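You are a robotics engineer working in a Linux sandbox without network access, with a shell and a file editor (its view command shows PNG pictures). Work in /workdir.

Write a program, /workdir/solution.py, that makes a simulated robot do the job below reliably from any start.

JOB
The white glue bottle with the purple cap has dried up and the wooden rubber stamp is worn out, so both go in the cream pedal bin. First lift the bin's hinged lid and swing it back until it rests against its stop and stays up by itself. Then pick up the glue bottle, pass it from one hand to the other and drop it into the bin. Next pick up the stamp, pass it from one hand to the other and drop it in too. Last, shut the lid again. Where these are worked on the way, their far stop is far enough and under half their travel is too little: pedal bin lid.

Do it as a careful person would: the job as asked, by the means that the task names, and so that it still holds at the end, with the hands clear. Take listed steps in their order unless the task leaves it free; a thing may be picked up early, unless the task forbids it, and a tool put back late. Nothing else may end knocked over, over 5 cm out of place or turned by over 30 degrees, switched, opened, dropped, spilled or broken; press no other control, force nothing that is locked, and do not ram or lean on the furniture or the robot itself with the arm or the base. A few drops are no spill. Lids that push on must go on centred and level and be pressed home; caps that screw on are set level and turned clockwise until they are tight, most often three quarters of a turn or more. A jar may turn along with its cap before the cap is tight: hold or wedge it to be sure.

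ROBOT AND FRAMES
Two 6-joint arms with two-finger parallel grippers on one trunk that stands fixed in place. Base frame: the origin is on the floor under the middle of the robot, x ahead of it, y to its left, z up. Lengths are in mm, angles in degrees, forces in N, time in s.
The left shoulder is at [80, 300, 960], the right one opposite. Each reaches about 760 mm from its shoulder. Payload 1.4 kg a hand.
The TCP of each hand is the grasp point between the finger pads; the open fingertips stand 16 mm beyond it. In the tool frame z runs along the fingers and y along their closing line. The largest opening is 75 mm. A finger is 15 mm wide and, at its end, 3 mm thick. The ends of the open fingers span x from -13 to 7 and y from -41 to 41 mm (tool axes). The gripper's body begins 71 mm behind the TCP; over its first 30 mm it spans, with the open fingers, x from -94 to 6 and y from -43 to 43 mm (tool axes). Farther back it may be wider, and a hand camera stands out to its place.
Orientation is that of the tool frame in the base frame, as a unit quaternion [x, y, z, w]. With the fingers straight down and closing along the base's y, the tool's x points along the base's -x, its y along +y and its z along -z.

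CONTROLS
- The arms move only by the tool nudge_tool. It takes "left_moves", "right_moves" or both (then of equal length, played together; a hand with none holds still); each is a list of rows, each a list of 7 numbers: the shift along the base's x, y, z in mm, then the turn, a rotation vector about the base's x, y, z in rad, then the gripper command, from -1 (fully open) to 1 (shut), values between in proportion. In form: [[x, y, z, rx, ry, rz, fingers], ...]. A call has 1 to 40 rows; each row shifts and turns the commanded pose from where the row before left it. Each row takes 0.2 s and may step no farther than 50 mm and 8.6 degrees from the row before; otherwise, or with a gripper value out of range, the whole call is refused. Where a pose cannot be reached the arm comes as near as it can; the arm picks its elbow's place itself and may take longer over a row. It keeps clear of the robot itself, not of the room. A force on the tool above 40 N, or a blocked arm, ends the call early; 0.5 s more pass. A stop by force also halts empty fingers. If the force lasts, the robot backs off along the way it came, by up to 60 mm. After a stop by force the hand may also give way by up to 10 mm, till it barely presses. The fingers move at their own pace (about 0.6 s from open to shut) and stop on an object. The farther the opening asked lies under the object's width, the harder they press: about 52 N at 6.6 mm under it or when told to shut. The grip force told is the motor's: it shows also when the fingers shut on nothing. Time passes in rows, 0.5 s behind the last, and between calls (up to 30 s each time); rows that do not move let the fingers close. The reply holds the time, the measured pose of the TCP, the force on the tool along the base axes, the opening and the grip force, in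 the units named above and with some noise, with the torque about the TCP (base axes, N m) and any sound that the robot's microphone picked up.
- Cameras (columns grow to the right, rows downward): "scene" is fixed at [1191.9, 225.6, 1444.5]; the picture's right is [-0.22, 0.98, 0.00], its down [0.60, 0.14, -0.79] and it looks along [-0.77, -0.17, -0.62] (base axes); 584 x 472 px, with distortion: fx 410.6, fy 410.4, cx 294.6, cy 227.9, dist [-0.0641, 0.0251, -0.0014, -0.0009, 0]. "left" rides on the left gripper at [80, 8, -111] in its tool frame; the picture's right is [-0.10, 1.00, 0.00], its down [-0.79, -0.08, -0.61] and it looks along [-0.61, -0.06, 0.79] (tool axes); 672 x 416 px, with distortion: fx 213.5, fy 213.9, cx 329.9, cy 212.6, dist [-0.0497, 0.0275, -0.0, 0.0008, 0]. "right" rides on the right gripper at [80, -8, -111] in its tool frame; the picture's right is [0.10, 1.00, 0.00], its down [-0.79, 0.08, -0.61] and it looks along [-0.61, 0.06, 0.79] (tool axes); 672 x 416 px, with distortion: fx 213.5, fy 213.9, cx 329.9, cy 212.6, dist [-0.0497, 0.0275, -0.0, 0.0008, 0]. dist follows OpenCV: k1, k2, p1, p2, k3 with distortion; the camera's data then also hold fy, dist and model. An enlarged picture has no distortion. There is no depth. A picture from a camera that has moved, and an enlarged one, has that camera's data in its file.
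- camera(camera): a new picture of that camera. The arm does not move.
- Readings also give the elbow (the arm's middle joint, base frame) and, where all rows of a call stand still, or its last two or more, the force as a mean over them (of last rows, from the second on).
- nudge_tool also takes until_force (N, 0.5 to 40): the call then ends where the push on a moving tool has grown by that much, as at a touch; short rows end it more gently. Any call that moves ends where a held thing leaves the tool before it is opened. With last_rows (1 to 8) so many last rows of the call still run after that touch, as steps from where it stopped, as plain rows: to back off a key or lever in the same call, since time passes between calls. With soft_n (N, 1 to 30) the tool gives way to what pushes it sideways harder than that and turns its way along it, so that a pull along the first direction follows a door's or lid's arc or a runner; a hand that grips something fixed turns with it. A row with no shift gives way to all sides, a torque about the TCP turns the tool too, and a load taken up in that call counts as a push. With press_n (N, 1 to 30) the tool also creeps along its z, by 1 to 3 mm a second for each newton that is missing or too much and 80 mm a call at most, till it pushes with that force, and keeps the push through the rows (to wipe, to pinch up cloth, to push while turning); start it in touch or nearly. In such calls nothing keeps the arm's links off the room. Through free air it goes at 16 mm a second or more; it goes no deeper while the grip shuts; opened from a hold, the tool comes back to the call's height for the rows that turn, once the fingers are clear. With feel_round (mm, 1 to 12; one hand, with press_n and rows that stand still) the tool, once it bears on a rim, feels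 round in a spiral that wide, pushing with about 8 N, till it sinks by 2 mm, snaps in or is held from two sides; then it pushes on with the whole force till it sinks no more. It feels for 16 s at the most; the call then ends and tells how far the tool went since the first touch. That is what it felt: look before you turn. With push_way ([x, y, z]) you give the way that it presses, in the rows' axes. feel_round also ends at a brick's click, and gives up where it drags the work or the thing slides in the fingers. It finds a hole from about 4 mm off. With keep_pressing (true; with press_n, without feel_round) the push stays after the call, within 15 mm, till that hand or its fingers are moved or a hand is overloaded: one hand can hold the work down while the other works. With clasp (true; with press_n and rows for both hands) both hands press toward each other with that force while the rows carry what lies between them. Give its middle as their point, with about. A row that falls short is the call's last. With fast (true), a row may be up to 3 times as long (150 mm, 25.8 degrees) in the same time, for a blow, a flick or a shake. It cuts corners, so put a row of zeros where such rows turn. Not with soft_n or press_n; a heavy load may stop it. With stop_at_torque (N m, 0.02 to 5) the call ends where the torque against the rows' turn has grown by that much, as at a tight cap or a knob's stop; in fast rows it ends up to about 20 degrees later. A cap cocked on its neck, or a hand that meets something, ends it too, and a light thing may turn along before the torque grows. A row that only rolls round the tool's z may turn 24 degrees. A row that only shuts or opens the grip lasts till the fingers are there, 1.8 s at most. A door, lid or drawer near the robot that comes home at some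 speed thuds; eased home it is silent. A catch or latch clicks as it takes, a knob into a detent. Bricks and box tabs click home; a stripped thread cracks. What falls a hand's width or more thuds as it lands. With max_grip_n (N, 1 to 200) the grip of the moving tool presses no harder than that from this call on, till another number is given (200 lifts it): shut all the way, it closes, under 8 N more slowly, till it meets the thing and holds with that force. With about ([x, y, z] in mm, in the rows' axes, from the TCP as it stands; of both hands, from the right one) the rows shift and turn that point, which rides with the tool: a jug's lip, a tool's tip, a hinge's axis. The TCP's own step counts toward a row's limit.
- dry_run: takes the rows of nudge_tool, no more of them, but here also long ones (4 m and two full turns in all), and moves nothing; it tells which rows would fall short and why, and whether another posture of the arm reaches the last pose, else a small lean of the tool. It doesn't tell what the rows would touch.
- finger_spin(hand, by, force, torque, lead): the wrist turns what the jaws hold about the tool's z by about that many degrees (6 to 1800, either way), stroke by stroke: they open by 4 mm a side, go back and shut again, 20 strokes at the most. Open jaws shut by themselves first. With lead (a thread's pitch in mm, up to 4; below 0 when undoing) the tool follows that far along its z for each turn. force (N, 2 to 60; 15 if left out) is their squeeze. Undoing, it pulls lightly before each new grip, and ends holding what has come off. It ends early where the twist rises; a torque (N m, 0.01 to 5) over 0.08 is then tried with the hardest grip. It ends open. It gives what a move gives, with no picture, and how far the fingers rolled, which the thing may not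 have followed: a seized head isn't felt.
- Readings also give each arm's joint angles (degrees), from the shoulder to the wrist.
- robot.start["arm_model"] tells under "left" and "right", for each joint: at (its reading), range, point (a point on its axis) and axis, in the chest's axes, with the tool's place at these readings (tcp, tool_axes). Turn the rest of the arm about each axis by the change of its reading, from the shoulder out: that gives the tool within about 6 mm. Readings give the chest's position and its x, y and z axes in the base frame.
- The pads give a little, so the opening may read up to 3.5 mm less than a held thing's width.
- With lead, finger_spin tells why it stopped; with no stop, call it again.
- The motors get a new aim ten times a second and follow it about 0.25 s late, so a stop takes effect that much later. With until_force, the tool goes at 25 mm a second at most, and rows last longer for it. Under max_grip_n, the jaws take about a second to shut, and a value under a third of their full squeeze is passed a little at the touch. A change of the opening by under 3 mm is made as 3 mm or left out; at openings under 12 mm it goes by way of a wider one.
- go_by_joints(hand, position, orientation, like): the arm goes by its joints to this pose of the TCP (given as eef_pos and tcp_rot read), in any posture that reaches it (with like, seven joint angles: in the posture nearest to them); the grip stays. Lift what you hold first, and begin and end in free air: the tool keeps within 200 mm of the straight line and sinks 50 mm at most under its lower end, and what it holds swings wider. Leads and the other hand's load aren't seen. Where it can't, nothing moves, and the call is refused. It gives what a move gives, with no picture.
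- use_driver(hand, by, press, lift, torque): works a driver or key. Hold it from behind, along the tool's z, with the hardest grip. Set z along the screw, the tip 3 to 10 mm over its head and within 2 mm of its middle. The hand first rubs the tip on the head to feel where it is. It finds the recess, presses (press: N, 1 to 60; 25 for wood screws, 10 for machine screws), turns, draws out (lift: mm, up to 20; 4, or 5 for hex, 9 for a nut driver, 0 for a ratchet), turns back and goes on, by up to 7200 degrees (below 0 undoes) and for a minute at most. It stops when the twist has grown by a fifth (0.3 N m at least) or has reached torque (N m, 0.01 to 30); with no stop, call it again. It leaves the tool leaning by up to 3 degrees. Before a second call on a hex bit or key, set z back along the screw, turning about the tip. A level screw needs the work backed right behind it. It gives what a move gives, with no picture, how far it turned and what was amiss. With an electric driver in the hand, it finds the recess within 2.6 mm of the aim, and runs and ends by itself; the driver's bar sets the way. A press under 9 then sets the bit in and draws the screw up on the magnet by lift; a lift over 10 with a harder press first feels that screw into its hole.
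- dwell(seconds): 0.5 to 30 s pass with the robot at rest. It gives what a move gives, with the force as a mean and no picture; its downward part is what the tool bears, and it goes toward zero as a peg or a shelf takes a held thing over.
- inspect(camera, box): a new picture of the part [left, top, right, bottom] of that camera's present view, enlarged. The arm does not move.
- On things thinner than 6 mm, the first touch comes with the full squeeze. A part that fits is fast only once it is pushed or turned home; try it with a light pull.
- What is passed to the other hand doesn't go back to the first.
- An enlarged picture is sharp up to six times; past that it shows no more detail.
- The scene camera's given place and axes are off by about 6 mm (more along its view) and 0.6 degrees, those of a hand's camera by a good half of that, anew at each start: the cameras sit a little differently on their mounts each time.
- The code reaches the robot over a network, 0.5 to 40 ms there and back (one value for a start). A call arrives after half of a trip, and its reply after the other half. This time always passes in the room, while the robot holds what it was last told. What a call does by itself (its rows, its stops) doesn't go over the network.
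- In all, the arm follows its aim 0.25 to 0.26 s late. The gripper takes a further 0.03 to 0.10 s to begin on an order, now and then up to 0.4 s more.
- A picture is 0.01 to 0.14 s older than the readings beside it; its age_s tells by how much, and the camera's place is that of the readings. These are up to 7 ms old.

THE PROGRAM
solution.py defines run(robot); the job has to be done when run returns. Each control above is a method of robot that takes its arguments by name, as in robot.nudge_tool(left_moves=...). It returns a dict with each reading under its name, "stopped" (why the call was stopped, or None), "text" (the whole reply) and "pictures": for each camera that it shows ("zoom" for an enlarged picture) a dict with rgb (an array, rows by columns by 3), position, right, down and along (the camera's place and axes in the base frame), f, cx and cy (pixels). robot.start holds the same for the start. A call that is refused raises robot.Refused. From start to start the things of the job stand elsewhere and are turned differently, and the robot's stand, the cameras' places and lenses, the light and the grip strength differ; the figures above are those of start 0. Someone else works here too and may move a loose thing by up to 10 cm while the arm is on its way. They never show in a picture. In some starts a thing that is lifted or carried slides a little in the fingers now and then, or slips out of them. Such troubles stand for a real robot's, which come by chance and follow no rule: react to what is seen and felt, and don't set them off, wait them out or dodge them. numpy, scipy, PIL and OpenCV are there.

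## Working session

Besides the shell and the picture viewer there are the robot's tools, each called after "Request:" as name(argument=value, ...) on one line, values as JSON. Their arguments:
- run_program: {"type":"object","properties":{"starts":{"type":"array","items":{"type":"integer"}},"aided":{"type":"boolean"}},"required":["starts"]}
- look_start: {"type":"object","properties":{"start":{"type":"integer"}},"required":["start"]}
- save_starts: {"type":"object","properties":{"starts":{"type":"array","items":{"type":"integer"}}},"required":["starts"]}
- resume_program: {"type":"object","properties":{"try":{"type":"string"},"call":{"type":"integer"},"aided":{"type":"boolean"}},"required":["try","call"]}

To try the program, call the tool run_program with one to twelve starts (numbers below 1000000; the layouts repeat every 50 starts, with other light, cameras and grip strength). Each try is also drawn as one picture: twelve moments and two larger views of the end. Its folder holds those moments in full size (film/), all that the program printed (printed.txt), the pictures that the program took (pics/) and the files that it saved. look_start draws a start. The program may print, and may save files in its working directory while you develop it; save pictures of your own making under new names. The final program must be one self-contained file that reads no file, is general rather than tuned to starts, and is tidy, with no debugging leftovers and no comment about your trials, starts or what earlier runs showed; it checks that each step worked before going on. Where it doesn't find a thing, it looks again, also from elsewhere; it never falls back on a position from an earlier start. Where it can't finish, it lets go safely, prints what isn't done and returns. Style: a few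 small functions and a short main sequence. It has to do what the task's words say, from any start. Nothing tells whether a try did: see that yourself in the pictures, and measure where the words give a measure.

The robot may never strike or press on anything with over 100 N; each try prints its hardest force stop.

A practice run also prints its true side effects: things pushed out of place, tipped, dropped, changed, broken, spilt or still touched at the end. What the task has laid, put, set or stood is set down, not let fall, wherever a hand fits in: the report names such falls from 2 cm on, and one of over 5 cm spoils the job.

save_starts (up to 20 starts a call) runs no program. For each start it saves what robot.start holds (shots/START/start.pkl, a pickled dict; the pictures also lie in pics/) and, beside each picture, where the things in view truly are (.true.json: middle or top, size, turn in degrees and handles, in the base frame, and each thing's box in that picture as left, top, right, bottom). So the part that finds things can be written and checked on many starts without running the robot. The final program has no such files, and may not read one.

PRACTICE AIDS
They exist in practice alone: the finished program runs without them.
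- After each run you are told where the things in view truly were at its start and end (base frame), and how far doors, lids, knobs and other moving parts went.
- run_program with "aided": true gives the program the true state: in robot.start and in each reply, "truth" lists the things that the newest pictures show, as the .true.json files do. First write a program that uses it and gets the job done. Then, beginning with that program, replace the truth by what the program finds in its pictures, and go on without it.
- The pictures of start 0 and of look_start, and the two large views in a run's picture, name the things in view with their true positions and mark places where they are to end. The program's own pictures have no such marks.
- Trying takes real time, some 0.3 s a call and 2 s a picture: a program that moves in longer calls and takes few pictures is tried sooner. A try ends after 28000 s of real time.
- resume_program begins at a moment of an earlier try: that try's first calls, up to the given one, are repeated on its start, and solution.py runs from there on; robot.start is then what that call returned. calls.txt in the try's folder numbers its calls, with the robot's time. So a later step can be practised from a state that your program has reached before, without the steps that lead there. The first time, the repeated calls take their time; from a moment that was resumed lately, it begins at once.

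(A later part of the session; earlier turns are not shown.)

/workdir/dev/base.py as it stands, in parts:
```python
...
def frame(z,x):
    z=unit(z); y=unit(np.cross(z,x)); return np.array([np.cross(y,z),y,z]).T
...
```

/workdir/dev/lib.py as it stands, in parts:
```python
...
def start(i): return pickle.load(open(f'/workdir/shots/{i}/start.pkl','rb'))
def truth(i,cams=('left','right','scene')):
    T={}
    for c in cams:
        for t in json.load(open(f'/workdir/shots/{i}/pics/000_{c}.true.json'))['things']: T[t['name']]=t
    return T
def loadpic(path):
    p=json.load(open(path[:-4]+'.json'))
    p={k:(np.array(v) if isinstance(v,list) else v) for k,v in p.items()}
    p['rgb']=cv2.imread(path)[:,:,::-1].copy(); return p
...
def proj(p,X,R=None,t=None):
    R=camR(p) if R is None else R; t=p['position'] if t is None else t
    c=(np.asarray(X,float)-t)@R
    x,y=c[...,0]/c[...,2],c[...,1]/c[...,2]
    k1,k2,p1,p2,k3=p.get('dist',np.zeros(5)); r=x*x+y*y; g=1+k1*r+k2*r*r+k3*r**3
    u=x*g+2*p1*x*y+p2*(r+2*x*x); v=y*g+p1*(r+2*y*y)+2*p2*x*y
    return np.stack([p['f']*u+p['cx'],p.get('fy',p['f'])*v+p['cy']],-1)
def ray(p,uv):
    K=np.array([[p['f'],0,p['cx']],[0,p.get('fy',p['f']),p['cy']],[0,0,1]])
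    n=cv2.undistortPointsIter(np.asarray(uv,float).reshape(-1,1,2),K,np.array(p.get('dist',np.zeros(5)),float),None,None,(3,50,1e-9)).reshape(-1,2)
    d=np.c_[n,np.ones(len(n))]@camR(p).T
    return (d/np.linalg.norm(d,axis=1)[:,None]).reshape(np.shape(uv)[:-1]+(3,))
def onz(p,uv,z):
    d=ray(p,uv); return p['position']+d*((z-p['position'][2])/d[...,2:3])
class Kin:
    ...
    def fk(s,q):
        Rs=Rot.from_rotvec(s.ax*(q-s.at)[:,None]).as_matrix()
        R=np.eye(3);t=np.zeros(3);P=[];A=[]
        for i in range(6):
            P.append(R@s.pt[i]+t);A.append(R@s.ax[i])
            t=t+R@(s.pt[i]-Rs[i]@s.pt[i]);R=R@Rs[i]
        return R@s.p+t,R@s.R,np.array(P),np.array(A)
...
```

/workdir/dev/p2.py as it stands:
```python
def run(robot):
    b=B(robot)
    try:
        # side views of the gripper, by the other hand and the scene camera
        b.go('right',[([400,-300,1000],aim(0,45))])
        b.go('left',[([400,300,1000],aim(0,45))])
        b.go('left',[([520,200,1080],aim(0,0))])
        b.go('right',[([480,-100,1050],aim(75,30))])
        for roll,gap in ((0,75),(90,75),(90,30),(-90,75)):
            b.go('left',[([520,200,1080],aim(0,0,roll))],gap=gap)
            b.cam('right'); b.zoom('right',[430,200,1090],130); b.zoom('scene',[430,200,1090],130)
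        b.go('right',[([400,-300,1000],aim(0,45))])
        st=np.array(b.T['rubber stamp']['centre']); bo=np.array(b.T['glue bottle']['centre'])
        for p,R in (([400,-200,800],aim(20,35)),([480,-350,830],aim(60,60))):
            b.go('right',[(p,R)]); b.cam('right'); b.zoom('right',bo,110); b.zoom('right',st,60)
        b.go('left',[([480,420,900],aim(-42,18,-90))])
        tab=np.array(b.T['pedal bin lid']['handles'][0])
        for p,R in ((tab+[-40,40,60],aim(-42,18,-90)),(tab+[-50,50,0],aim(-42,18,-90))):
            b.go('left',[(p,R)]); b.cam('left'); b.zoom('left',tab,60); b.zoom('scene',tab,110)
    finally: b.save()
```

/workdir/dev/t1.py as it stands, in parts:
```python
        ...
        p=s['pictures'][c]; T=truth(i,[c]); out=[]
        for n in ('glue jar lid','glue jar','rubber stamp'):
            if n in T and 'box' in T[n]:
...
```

View /workdir/view/a.png

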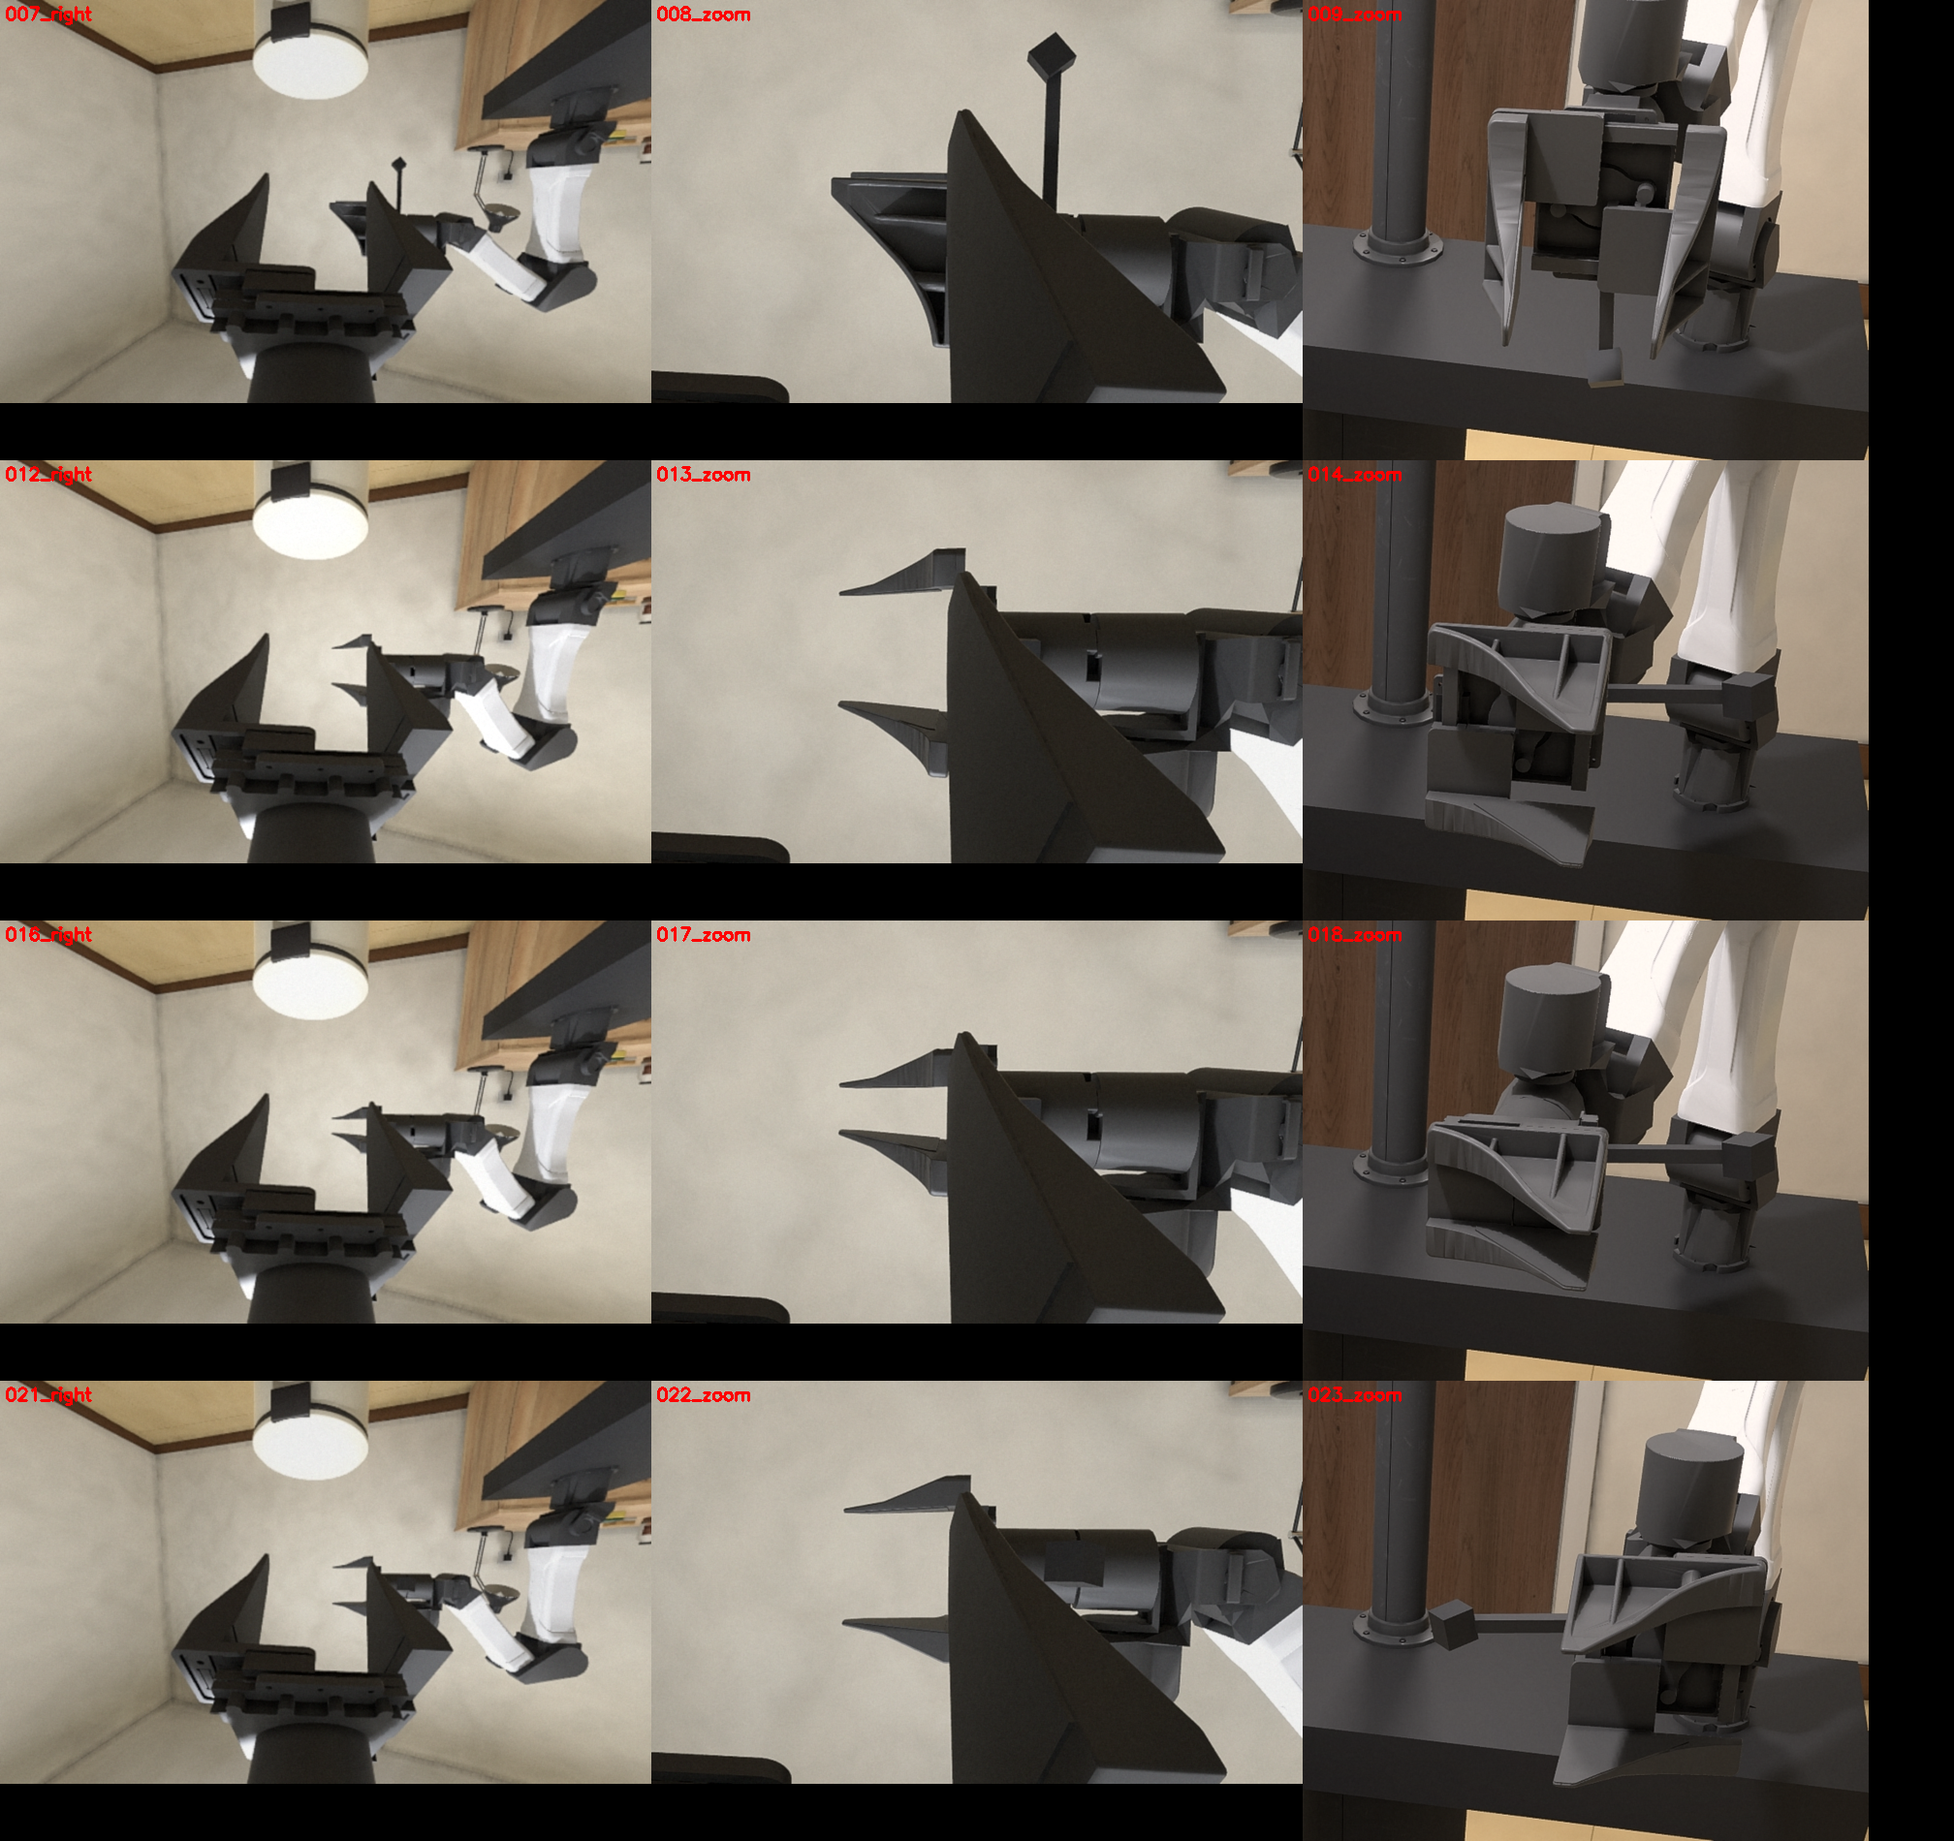

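View /workdir/view/b.png

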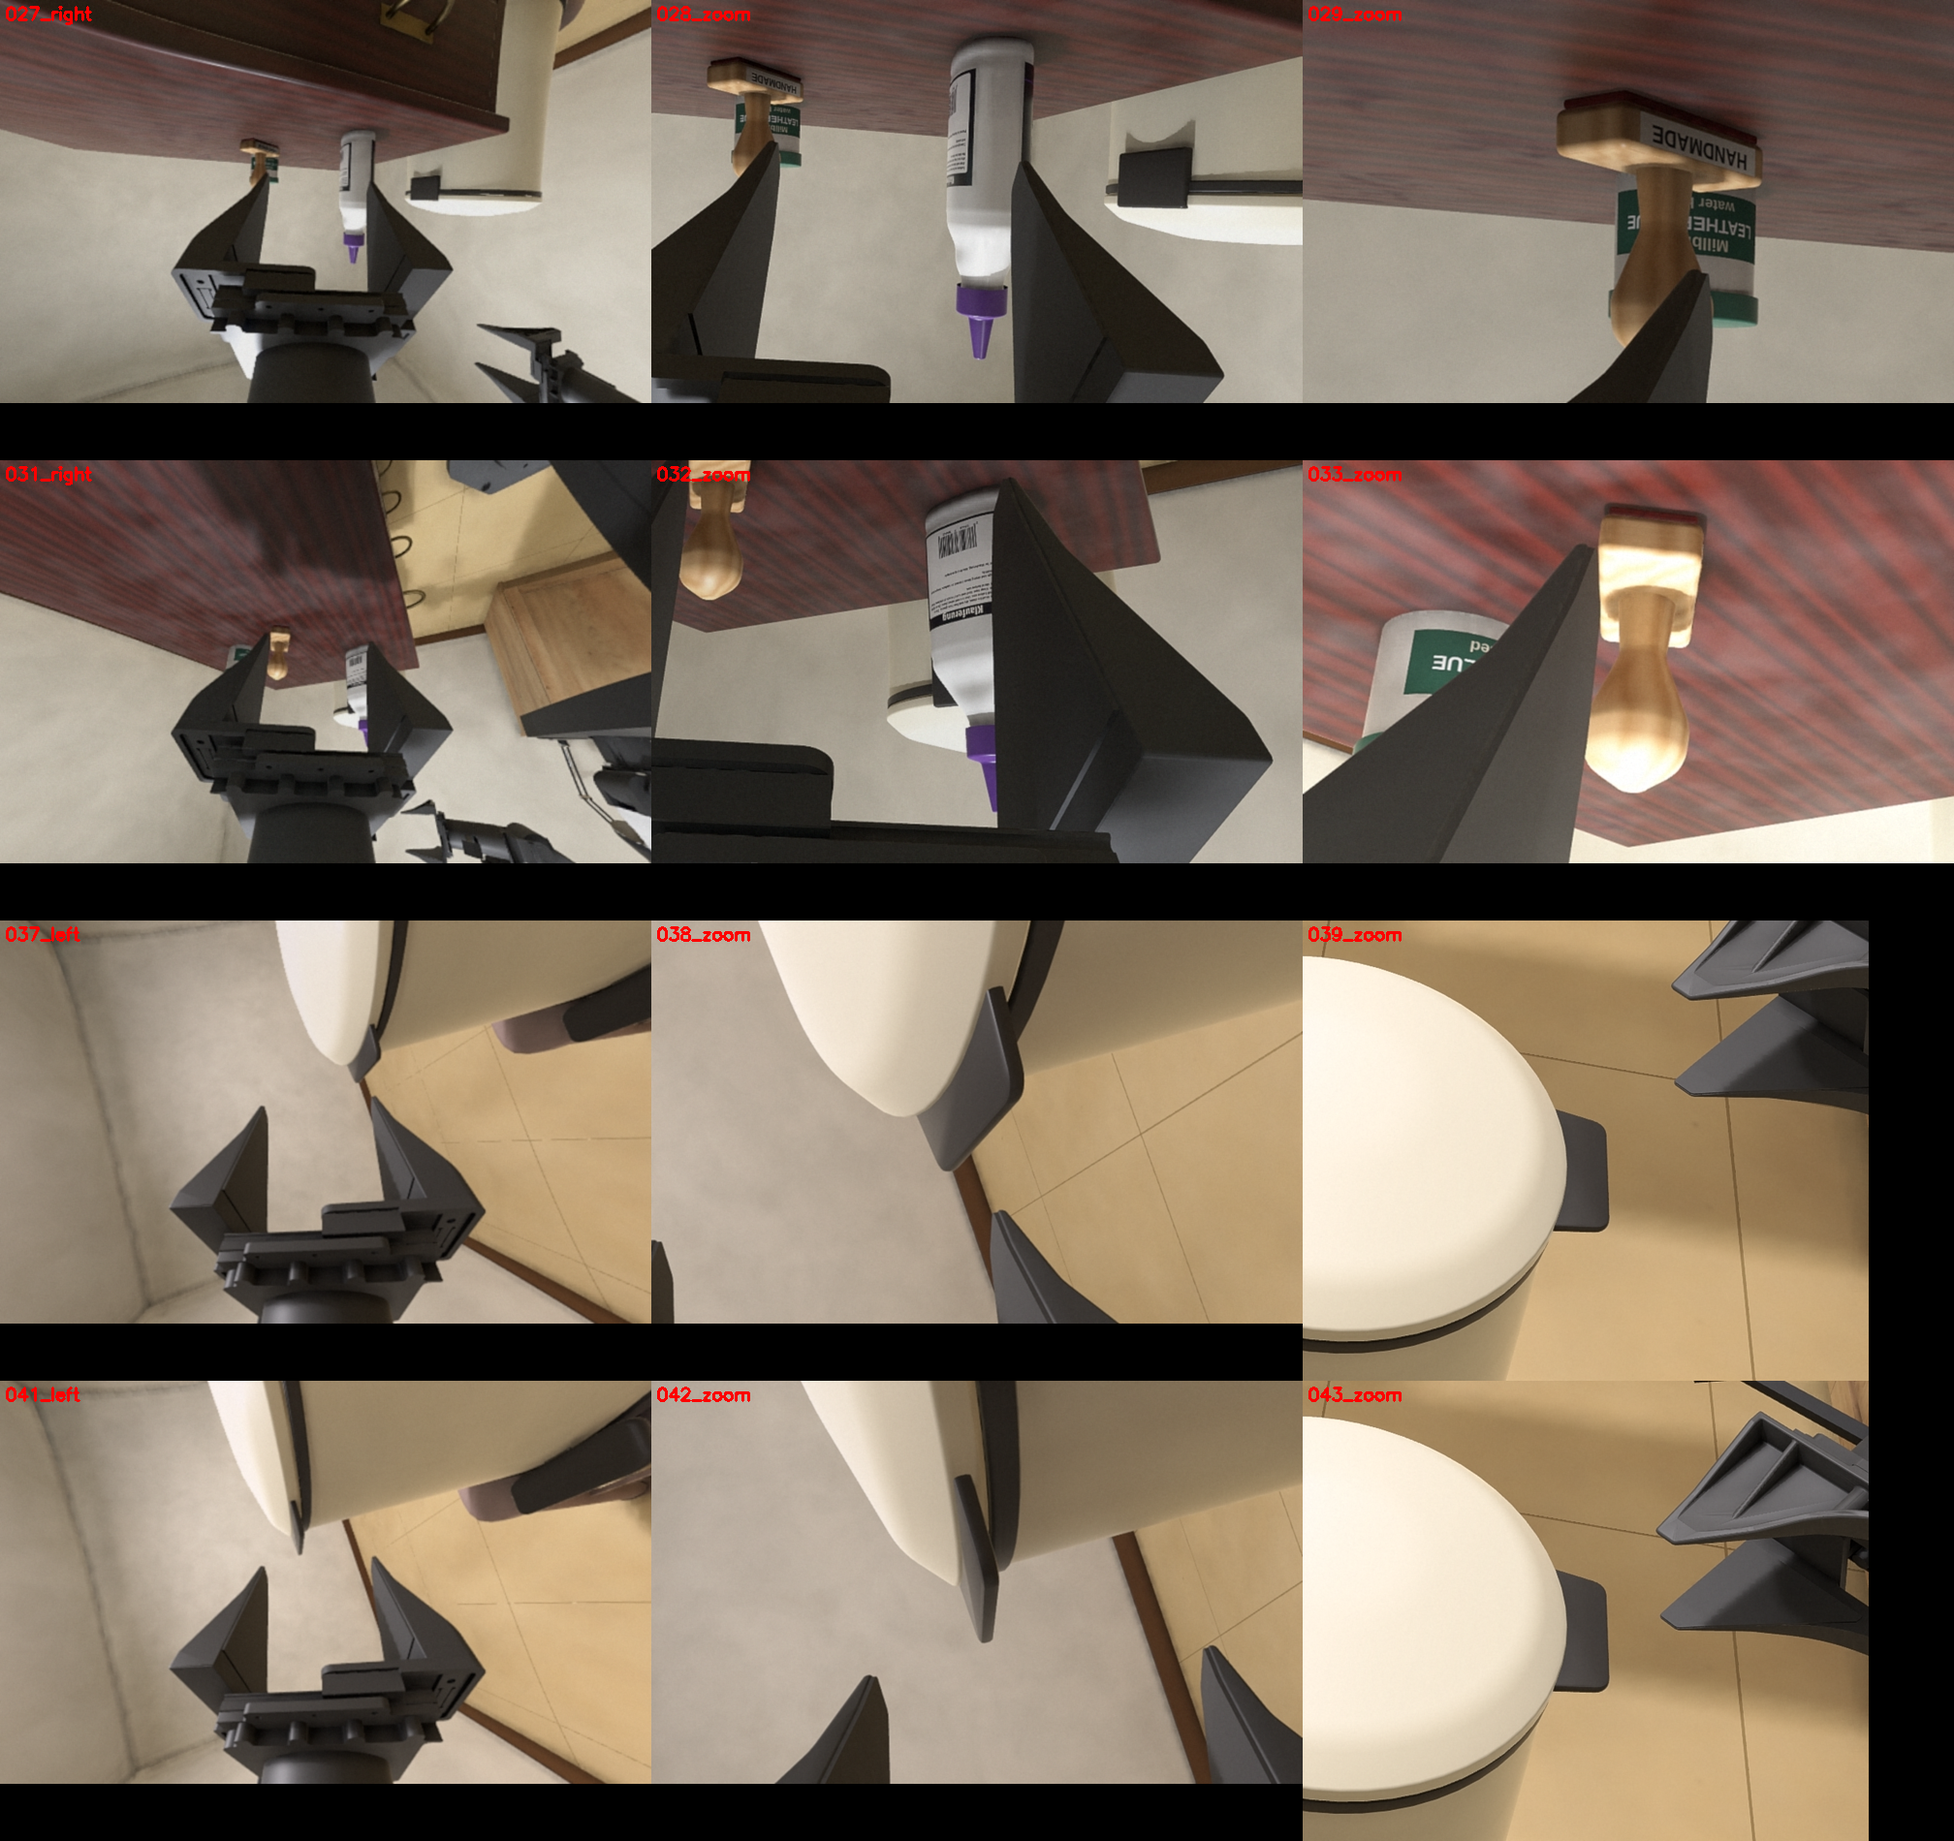

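```bash
cd /workdir/dev; cat > t3.py <<'E'
from lib import *
P='/workdir/runs/002_start0/pics/'
p=loadpic(P+'001_zoom.png')
print('tab',onz(p,[[266,182],[318,199],[335,215],[339,335],[322,350],[263,348],[279,265]],793))
print('lid',onz(p,[[70,8],[200,90],[279,265],[245,365],[120,455]],797))
def prof(p,base,top_px,h,rows):
    # turn the camera so that the top lies on its pixel, then read heights and widths
    base=np.array(base,float); sh=np.array(top_px)-proj(p,base+[0,0,h]); print('shift',sh)
    zs=np.arange(0,200,.25); uv=proj(p,base+zs[:,None]*[0,0,1])+sh
    for a,b in rows:
        m=(np.array(a)+b)/2; k=np.linalg.norm(uv-m,axis=1).argmin()
        d=np.linalg.norm(base+[0,0,zs[k]]-p['position'])
        print(zs[k],np.arccos(ray(p,a)@ray(p,b))*d)
p=loadpic(P+'003_zoom.png')
prof(p,[514,-109,715],[234,65],175,[([225,66],[244,64]),([220,115],[261,112]),([204,126],[281,120]),([206,152],[284,145])])
p=loadpic(P+'002_zoom.png')
prof(p,[617,-227,715],[180,146],62,[([137,154],[223,138]),([177,215],[220,207])])
for i in range(0,20,4):
  for h in ('left','right'):
    m=start(i)['arm_model'][h]; P=np.array(m['point']); A=np.array(m['axis'])
    W=P[6]+A[6]*((P[5]-P[6])@A[6])
    print(P[0],P[1],[round(float(np.linalg.norm(v)),1) for v in (P[3]-P[1],P[4]-P[3],W-P[4])],np.array(m['tool_axes'])@(W-m['tcp']), start(i)['pictures'][h]['f'], np.array(m['tool_axes'])@(start(i)['pictures'][h]['position']-m['tcp']-[0,0,960]),np.array(m['tool_axes'])@start(i)['pictures'][h]['along']*100)
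p=start(0)['pictures']['scene']
print('chest',onz(p,[[85,234],[295,266],[243,421]],715)-[590,220,0],'beam',onz(p,[[167,153],[451,185],[195,123]],893))
p=start(5)['pictures']['scene']
print('chest',onz(p,[[153,191],[320,265],[200,390],[26,263]],715)-[490,170,0])
E
python3 t3.py
```

```text
tab [[568.9 344.2 793. ]
 [573.  362.1 793. ]
 [579.3 367.8 793. ]
 [633.  367.7 793. ]
 [640.7 362.  793. ]
 [644.2 342.8 793. ]
 [606.8 348.3 793. ]]
lid [[498.8 270.4 797. ]
 [532.  319.8 797. ]
 [610.3 347.6 797. ]
 [656.  336.3 797. ]
 [700.6 297.6 797. ]]
shift [14.4 35.3]
175.0 7.064815017804681
152.0 15.431110379868624
147.25 29.082332576367662
134.75 29.7246946160138
shift [12.1 32. ]
62.0 31.81928529724265
26.0 16.30035639037873
[ 60.  300.  -40.9] [ 80.  299.9   0. ] [263.9, 252.3, 74.0] [ -44.     0.1 -166.3] 213.5 [  80.5    8.3 -111.1] [-61.   -6.1  79. ]
[  60.  -300.   -40.9] [  80. -300.    0.] [263.9, 252.2, 74.0] [ -44.    -0.1 -166.3] 213.5 [  79.8   -8.1 -110.7] [-61.    5.9  79. ]
[ 60.  300.  -40.9] [ 80.  299.9   0. ] [264.0, 252.3, 74.0] [ -44.     0.  -166.3] 213.5 [  80.3    7.6 -111.3] [-60.9  -5.9  79.1]
[  60.  -300.   -40.9] [  80. -300.    0.] [264.0, 252.3, 74.0] [ -44.     0.1 -166.3] 213.5 [  80.4   -7.7 -110.9] [-60.9   6.   79.1]
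[ 60.  300.  -40.9] [ 80.  299.9   0. ] [263.9, 252.3, 73.9] [ -43.9   -0.1 -166.3] 213.5 [  80.1    7.7 -111.4] [-60.9  -5.9  79.1]
[  60.  -300.   -40.9] [  80.  -300.1    0. ] [264.0, 252.2, 74.0] [ -43.9    0.1 -166.4] 213.5 [  80.7   -7.9 -110.4] [-60.9   6.1  79.1]
[ 60.  300.  -40.9] [ 80.  299.9   0. ] [264.0, 252.2, 74.1] [ -44.1   -0.  -166.2] 213.5 [  80.6    7.2 -111. ] [-60.8  -6.   79.1]
[  60.  -300.   -40.9] [  80.  -299.9    0. ] [264.0, 252.2, 74.0] [ -44.     0.  -166.3] 213.5 [  80.3   -7.4 -110.8] [-60.8   5.9  79.2]
[ 60.  300.  -40.9] [ 80.  299.9   0. ] [264.0, 252.2, 74.1] [ -44.    -0.  -166.3] 213.5 [  80.3    7.6 -111. ] [-60.9  -6.   79.1]
[  60.  -300.   -40.9] [  80.  -299.9    0. ] [264.0, 252.2, 74.0] [ -44.    -0.  -166.3] 213.5 [  80.7   -7.9 -111.1] [-60.9   5.9  79.1]
chest [[-143.3 -778.9  715. ]
 [-149.7 -164.1  715. ]
 [ 270.7 -165.6  715. ]] beam [[ 249.3 -362.6  893. ]
 [ 246.9  418.2  893. ]
 [  38.9 -368.8  893. ]]
chest [[-142.  -775.9  715. ]
 [-149.1 -161.1  715. ]
 [ 269.3 -163.5  715. ]
 [ 272.  -779.6  715. ]]
```

```bash
cd /workdir/dev; cat > t4.py <<'E'
from lib import *
def tri(obs):
    A=0;b=0
    for i,uv in obs:
        p=start(i)['pictures']['scene']; d=ray(p,uv); M=np.eye(3)-np.outer(d,d); A=A+M; b=b+M@p['position']
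    return np.linalg.solve(A,b)
print(tri([(3,[480,366]),(0,[451,185]),(13,[1077-584,760-472]),(6,[527,1207-944])]))
print(tri([(3,[352,62]),(0,[167,153]),(13,[868-584,620-472]),(6,[259,1055-944])]))
for i,uv in [(3,[118,101]),(3,[134,290]),(6,[114,363]),(6,[280,263]),(7,[310,251]),(7,[222,376]),(9,[331,247]),(9,[181,361]),(9,[177,113])]:
    print(i,onz(start(i)['pictures']['scene'],uv,715)-truth(i)['pedal bin']['centre'])
ims=[]
for h in ('left','right'):
  row=[]
  for i in range(8):
    im=start(i)['pictures'][h]['rgb'][160:220,255:405,::-1]; row.append(cv2.resize(im,None,fx=2,fy=2))
  ims+= [np.hstack(row[:4]),np.hstack(row[4:])]
cv2.imwrite('../view/a.png',np.vstack(ims))
for h in ('left','right'):
    s=start(0); R=Rot.from_quat(s[h+'_tcp_rot']).as_matrix()
    print(proj(s['pictures'][h],s[h+'_eef_pos']+np.array([[7,-39,16],[7,39,16]])@R.T))
E
python3 t4.py
```

```text
[171.1 433.  861.9]
[ 175.3 -411.5  863.2]
3 [ 269.4 -795.7  103. ]
3 [ 268.4 -172.   103. ]
6 [ 266.6 -156.8  103. ]
6 [-148.9 -163.1  103. ]
7 [-161.4 -181.   103. ]
7 [ 226.4 -137.5  103. ]
9 [-172.  -162.7  103. ]
9 [ 258.9 -168.   103. ]
9 [-173.4 -776.8  103. ]
[[272.7 188.6]
 [386.  179.1]]
[[273.8 178.8]
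 [387.5 188.4]]
```

View /workdir/view/a.png

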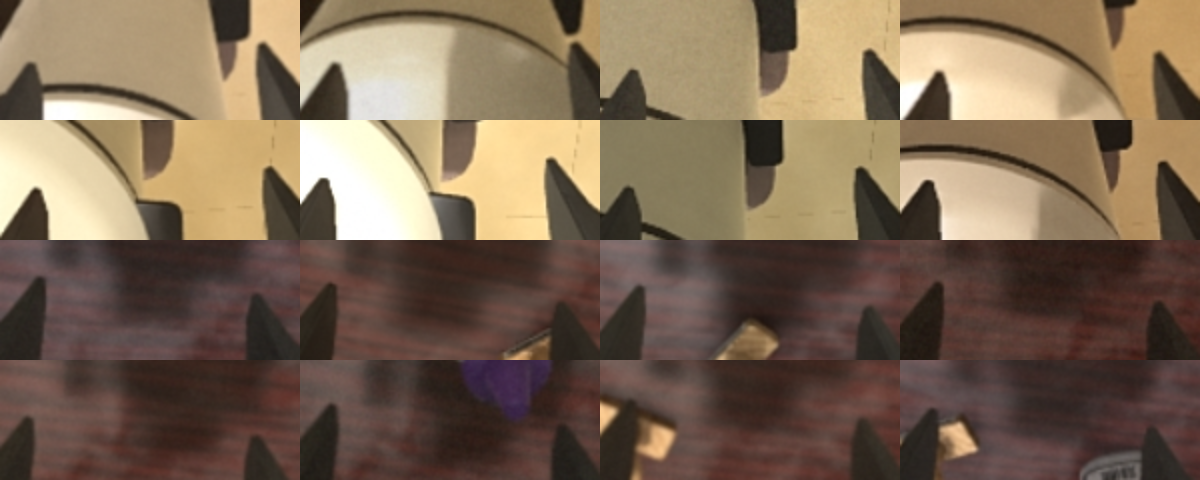

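```bash
cd /workdir/dev; cat > a_geom.py <<'E'
"""Open the pedal bin, pass the glue bottle and the stamp from hand to hand into it, shut it.

Lengths are in mm and angles in degrees. Poses are 4 x 4 matrices in the base frame; most
functions also take stacks of them.
"""
from dataclasses import dataclass

import cv2
import numpy as np
from numpy.linalg import inv, norm
from scipy.spatial import cKDTree
from scipy.spatial.transform import Rotation

X, Y, Z = np.eye(3)
OTHER = {"left": "right", "right": "left"}
WIDE = 75.0                         # the largest opening of a hand
rng = np.random.default_rng(0)


class Trouble(Exception):
    """A step did not work."""


# ---------------------------------------------------------------- poses

def unit(v):
    return v / np.maximum(norm(v, axis=-1, keepdims=True), 1e-9)


def dot(a, b):
    return (a * b).sum(-1)


def pose(position=(0, 0, 0), rotvec=(0, 0, 0)):
    position, rotvec = np.broadcast_arrays(position, np.radians(rotvec))
    out = np.zeros(position.shape[:-1] + (4, 4))
    turns = Rotation.from_rotvec(np.array(rotvec).reshape(-1, 3)).as_matrix()
    out[..., :3, :3] = turns.reshape(position.shape + (3,))
    out[..., :3, 3], out[..., 3, 3] = position, 1
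    return out


def turn(axis, angle):
    return pose(rotvec=np.multiply.outer(angle, axis))


def origin(poses):
    return poses[..., :3, 3]


def spin(poses):
    """The rotation vector of each pose."""
    turns = Rotation.from_matrix(poses[..., :3, :3].reshape(-1, 3, 3))
    return turns.as_rotvec(degrees=True).reshape(poses.shape[:-2] + (3,))


def place(poses, points):
    """Points given in a frame, for each pose of that frame."""
    return np.atleast_2d(points) @ np.swapaxes(poses[..., :3, :3], -1, -2) + poses[..., None, :3, 3]


def moved(poses, shift=(0, 0, 0), rotvec=(0, 0, 0)):
    """Poses shifted, and turned about their own origin, in the base axes."""
    return pose(origin(poses) + shift, rotvec) @ pose(-origin(poses)) @ poses


def change(a, b):
    """The shift and the turn that lead from pose a to pose b."""
    return origin(b) - origin(a), spin(b @ inv(a))


def between(a, b, shares):
    """Poses at these shares of the straight way from a to b."""
    shift, rotvec = (v[..., None, :] * shares[:, None] for v in change(a, b))
    return moved(a[..., None, :, :], shift, rotvec)


def aim(heading, dip, roll=0):
    """A tool pointing at this heading and so far below level; at roll 0 its camera is below."""
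    return turn(Z, heading) @ turn(Y, np.add(dip, 90)) @ turn(Z, roll)


def back(poses, length):
    """Tool poses drawn back along the fingers."""
    return poses @ pose(-length * Z)


# ---------------------------------------------------------------- shapes

def solid(*sections, middle=(0, 0)):
    """Rings of surface points from sections (height, half length, half width, squareness)."""
    angle = np.linspace(0, 2 * np.pi, 64, endpoint=False)
    ways = np.stack([np.cos(angle), np.sin(angle)], 1)
    return np.array([np.c_[middle + ways / norm(ways, power, axis=1)[:, None] * (a, b), np.full(64, z)]
                     for z, a, b, power in sections])


def lathed(*sections):
    """A round solid from sections (height, radius)."""
    return solid(*[(z, r, r, 2) for z, r in sections])


@dataclass(eq=False)
class Thing:
    """A loose thing. Its frame has the origin under its foot, x along its long side and z up."""
    name: str
    parts: list                     # (colour, solid); the first colour is the one to search for
    balls: np.ndarray               # balls (x, y, z, radius) that cover it
    rests: np.ndarray               # the poses in which it rests on a level top at height 0
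    head: float                     # height of its round head, which the first hand takes
    head_width: float
    foot: float = 0                 # height at which the second hand takes it by its flat sides
    foot_width: float = 0


BOTTLE = Thing(
    "glue bottle",
    [("purple", lathed((135, 14.7), (151, 14.7), (151.1, 8), (175, 3.7))),
     ("white", solid((0, 29, 17, 3), (6, 33, 21, 3), (104, 33, 21, 3), (112, 30, 19.5, 3),
                     (122, 20, 15, 2.5), (129, 13.5, 13, 2), (135, 13, 13, 2)))],
    np.array([(x, 0, z, 23) for x in (-13, 13) for z in (20, 45, 70, 95)]
             + [(0, 0, 122, 20), (0, 0, 143, 17), (0, 0, 167, 9)]),
    np.array([pose(), pose(21 * Z, 90 * X), pose(33 * Z, 90 * Y)]),
    head=143, head_width=29, foot=45, foot_width=42)
STAMP = Thing(
    "stamp",
    [("wood", solid((4, 31, 16, 12), (19, 31, 16, 12))),
     ("wood", lathed((19, 10), (25, 8), (35, 7.7), (45, 11), (54, 15), (62, 16), (69, 14),
                     (75, 8), (78, 1)))],
    np.array([(-16, 0, 12, 20), (16, 0, 12, 20), (0, 0, 36, 10), (0, 0, 61, 17)]),
    np.array([pose(), pose(16 * Z, 90 * X), pose(35.5 * Z, 108 * Y)]),
    head=60, head_width=32, foot=10, foot_width=32)
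JAR = Thing(
    "glue jar",
    [("green", lathed((46, 30), (57, 30))), ("white", lathed((0, 28), (46, 28)))],
    np.array([(x, y, z, 22) for x in (-11, 11) for y in (-11, 11) for z in (16, 41)]),
    np.array([pose()]), head=52, head_width=60)

# The bin's frame has its origin in the middle of the rim, with y toward the lid's tab.
RIM, BIN_RADIUS, LID_STOP = 789, 128, 94
HINGE = np.array([0, -125, 0])
TAB = np.array([0, 140, 2])
BIN_PARTS = [("cream", lathed((-320, 123), (-8, 125))), ("dark", lathed((-8, 127), (-1, 127)))]
LID_PARTS = [("dark", solid((0, 37, 14, 10), (4, 37, 14, 10), middle=(0, 134))),
             ("cream", lathed((0, 127), (10, 127), (20, 118), (28, 90), (34, 45), (35, 1)))]
TOP = 715                                           # height of the chest's top
TOP_AREA = np.array([(-160, -785), (265, -165)])    # two of its corners, from the bin


def lid_turn(angle):
    """The lid's pose in the bin's frame."""
    return pose(HINGE) @ turn(X, angle) @ pose(-HINGE)


def balls_at(poses, balls):
    centres = place(poses, balls[:, :3])
    return np.concatenate([centres, np.broadcast_to(balls[:, 3:], centres.shape[:-1] + (1,))], -1)


def ball_gap(balls, others):
    """The least free space between two sets of balls."""
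    a, b = balls[..., :3], others[..., :3]
    square = dot(a, a)[..., None] + dot(b, b)[..., None, :] - 2 * a @ np.swapaxes(b, -1, -2)
    return (np.sqrt(np.abs(square)) - balls[..., 3:] - others[..., None, :, 3]).min((-1, -2))


def outside(*excess):
    """The distance from a solid, given how far a point lies beyond each of its bounds."""
    excess = np.array(excess)
    return norm(np.maximum(excess, 0), axis=0) + np.minimum(excess.max(0), 0)


# ---------------------------------------------------------------- the arm's model

ARM_FOOT = {"left": np.array([60, 300, 960]), "right": np.array([60, -300, 960])}
UPPER_ARM, FOREARM, WRIST_LINK, WRIST = 264, 252.2, 74, (-44, 0, -166.3)


def hand_balls(gap):
    """Balls that cover a hand, in the tool frame; they grow with the doubt about its tilt."""
    finger = [(0, 2, 8, 8), (-5, 3, -8, 12), (-9, 7, -30, 16), (-10, 12, -57, 18),
              (-42, 12, -60, 18), (-76, 12, -66, 18)]
    balls = [(x, side * (gap / 2 + y), z, r) for x, y, z, r in finger for side in (-1, 1)]
    balls += [(x, y, -88, 25) for x in (-17, -71) for y in (-24, 24)]
    balls += [(-48, 0, -120, 36), (-44, 0, -165, 34)]
    balls += [(87, 0, -120, 21), (52, 0, -120, 10), (18, 0, -120, 10)]
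    balls = np.array(balls, float)
    balls[:, 3] += 0.04 * norm(balls[:, :3], axis=1)
    return balls


def posture(side, tools):
    """For tool poses: how far the joints stay from their ends, and balls that cover the arm."""
    wrist = place(tools, WRIST)[..., 0, :]
    out = unit((wrist - ARM_FOOT[side]) * (1, 1, 0))
    across = np.cross(Z, out)
    sideways = dot(tools[..., :3, 2], across)
    link = unit(tools[..., :3, 2] - sideways[..., None] * across)
    wrist_axis = np.cross(link, across)
    shoulder, knuckle = ARM_FOOT[side] + 20 * out, wrist - WRIST_LINK * link
    reach = knuckle - shoulder
    cosine = (dot(reach, reach) - UPPER_ARM ** 2 - FOREARM ** 2) / (2 * UPPER_ARM * FOREARM)
    bend = np.arccos(np.clip(cosine, -1, 1))
    lean = (np.arctan2(dot(reach, out), reach[..., 2])
            - np.arctan2(FOREARM * np.sin(bend), UPPER_ARM + FOREARM * np.cos(bend)))
    nod = np.arctan2(-link[..., 2], dot(link, out)) + np.pi / 2 - lean - bend
    swing = np.arcsin(np.clip(sideways, -1, 1))
    roll = np.arccos(np.clip(-dot(tools[..., :3, 0], wrist_axis), -1, 1))
    joints = np.degrees(np.stack([lean, bend, nod, swing, roll], -1))
    slack = np.minimum(joints - (-88, 15, -74, -78, -118), (118, 161, 101, 78, 118) - joints).min(-1)
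    elbow = shoulder + UPPER_ARM * (np.sin(lean)[..., None] * out + np.cos(lean)[..., None] * Z)
    centres = [wrist + 45 * wrist_axis, (shoulder + elbow) / 2]
    centres += [elbow + share * (knuckle - elbow) for share in np.linspace(0, 1, 5)]
    centres = np.stack(centres, -2)
    return slack, np.concatenate([centres, np.full(centres.shape[:-1] + (1,), 48)], -1)


class Room:
    """What is known of the bin and of the things on the chest."""

    def __init__(self):
        self.bin, self.lid_angle, self.things = None, 0, {}

    def gap(self, balls, but=None):
        """The free space between balls and the furniture, the robot's beam and the things."""
        centres = balls[..., :3]
        x, y, z = np.moveaxis(centres - origin(self.bin), -1, 0)
        u, v, w = np.moveaxis(place(inv(self.bin @ lid_turn(self.lid_angle)), centres), -1, 0)
        distance = np.min([
            outside(-self.inside_top(centres) - 20, centres[..., 2] - TOP),
            outside(centres[..., 0] - 190, centres[..., 2] - 880),
            outside(np.abs(np.hypot(x, y) - BIN_RADIUS + 6) - 8, z),
            outside(np.hypot(u, v) - BIN_RADIUS, -w, w - 36 + np.minimum(u * u + v * v, 16000) / 1000),
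            outside(np.abs(u) - 37, np.abs(v) - 150, np.abs(w) - 5)], 0)
        gaps = [ball_gap(balls, balls_at(at, thing.balls))
                for thing, at in self.things.items() if thing is not but]
        return np.min([(distance - balls[..., 3]).min(-1)] + gaps, 0)

    def inside_top(self, points):
        """How far points lie within the edges of the chest's top."""
        flat = (points - origin(self.bin))[..., :2]
        return np.minimum(flat - TOP_AREA[0], TOP_AREA[1] - flat).min(-1)


E
cat > t5.py <<'E'
from lib import *
exec(open('a_geom.py').read())
s=start(0)
for h in ('left','right'):
    k=Kin(s['arm_model'][h]); E=[]
    for _ in range(300):
        q=np.radians([rng.uniform(-60,60),rng.uniform(-20,80),rng.uniform(40,160),rng.uniform(-95,95),rng.uniform(15,165),rng.uniform(-130,130)])
        p,R,P,A=k.fk(q); T=np.eye(4);T[:3,:3]=R;T[:3,3]=p
        sl,b=posture(h,T); d=np.degrees(q)
        E.append([sl-min(d[1]+88,118-d[1],d[2]-28.8,175-d[2],88-abs(d[3]),78-abs(d[4]-90),118-abs(d[5])),norm(b[2,:3]-P[2])])
    print(np.percentile(np.abs(E),[50,90,95,100],axis=0))
E
python3 t5.py
```

```text
[[  0.    0.1]
 [  0.8   0.2]
 [  0.8   0.3]
 [239.9 129.4]]
[[  0.    0.1]
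 [  0.8   0.1]
 [  0.8   0.2]
 [200.2   0.3]]
```

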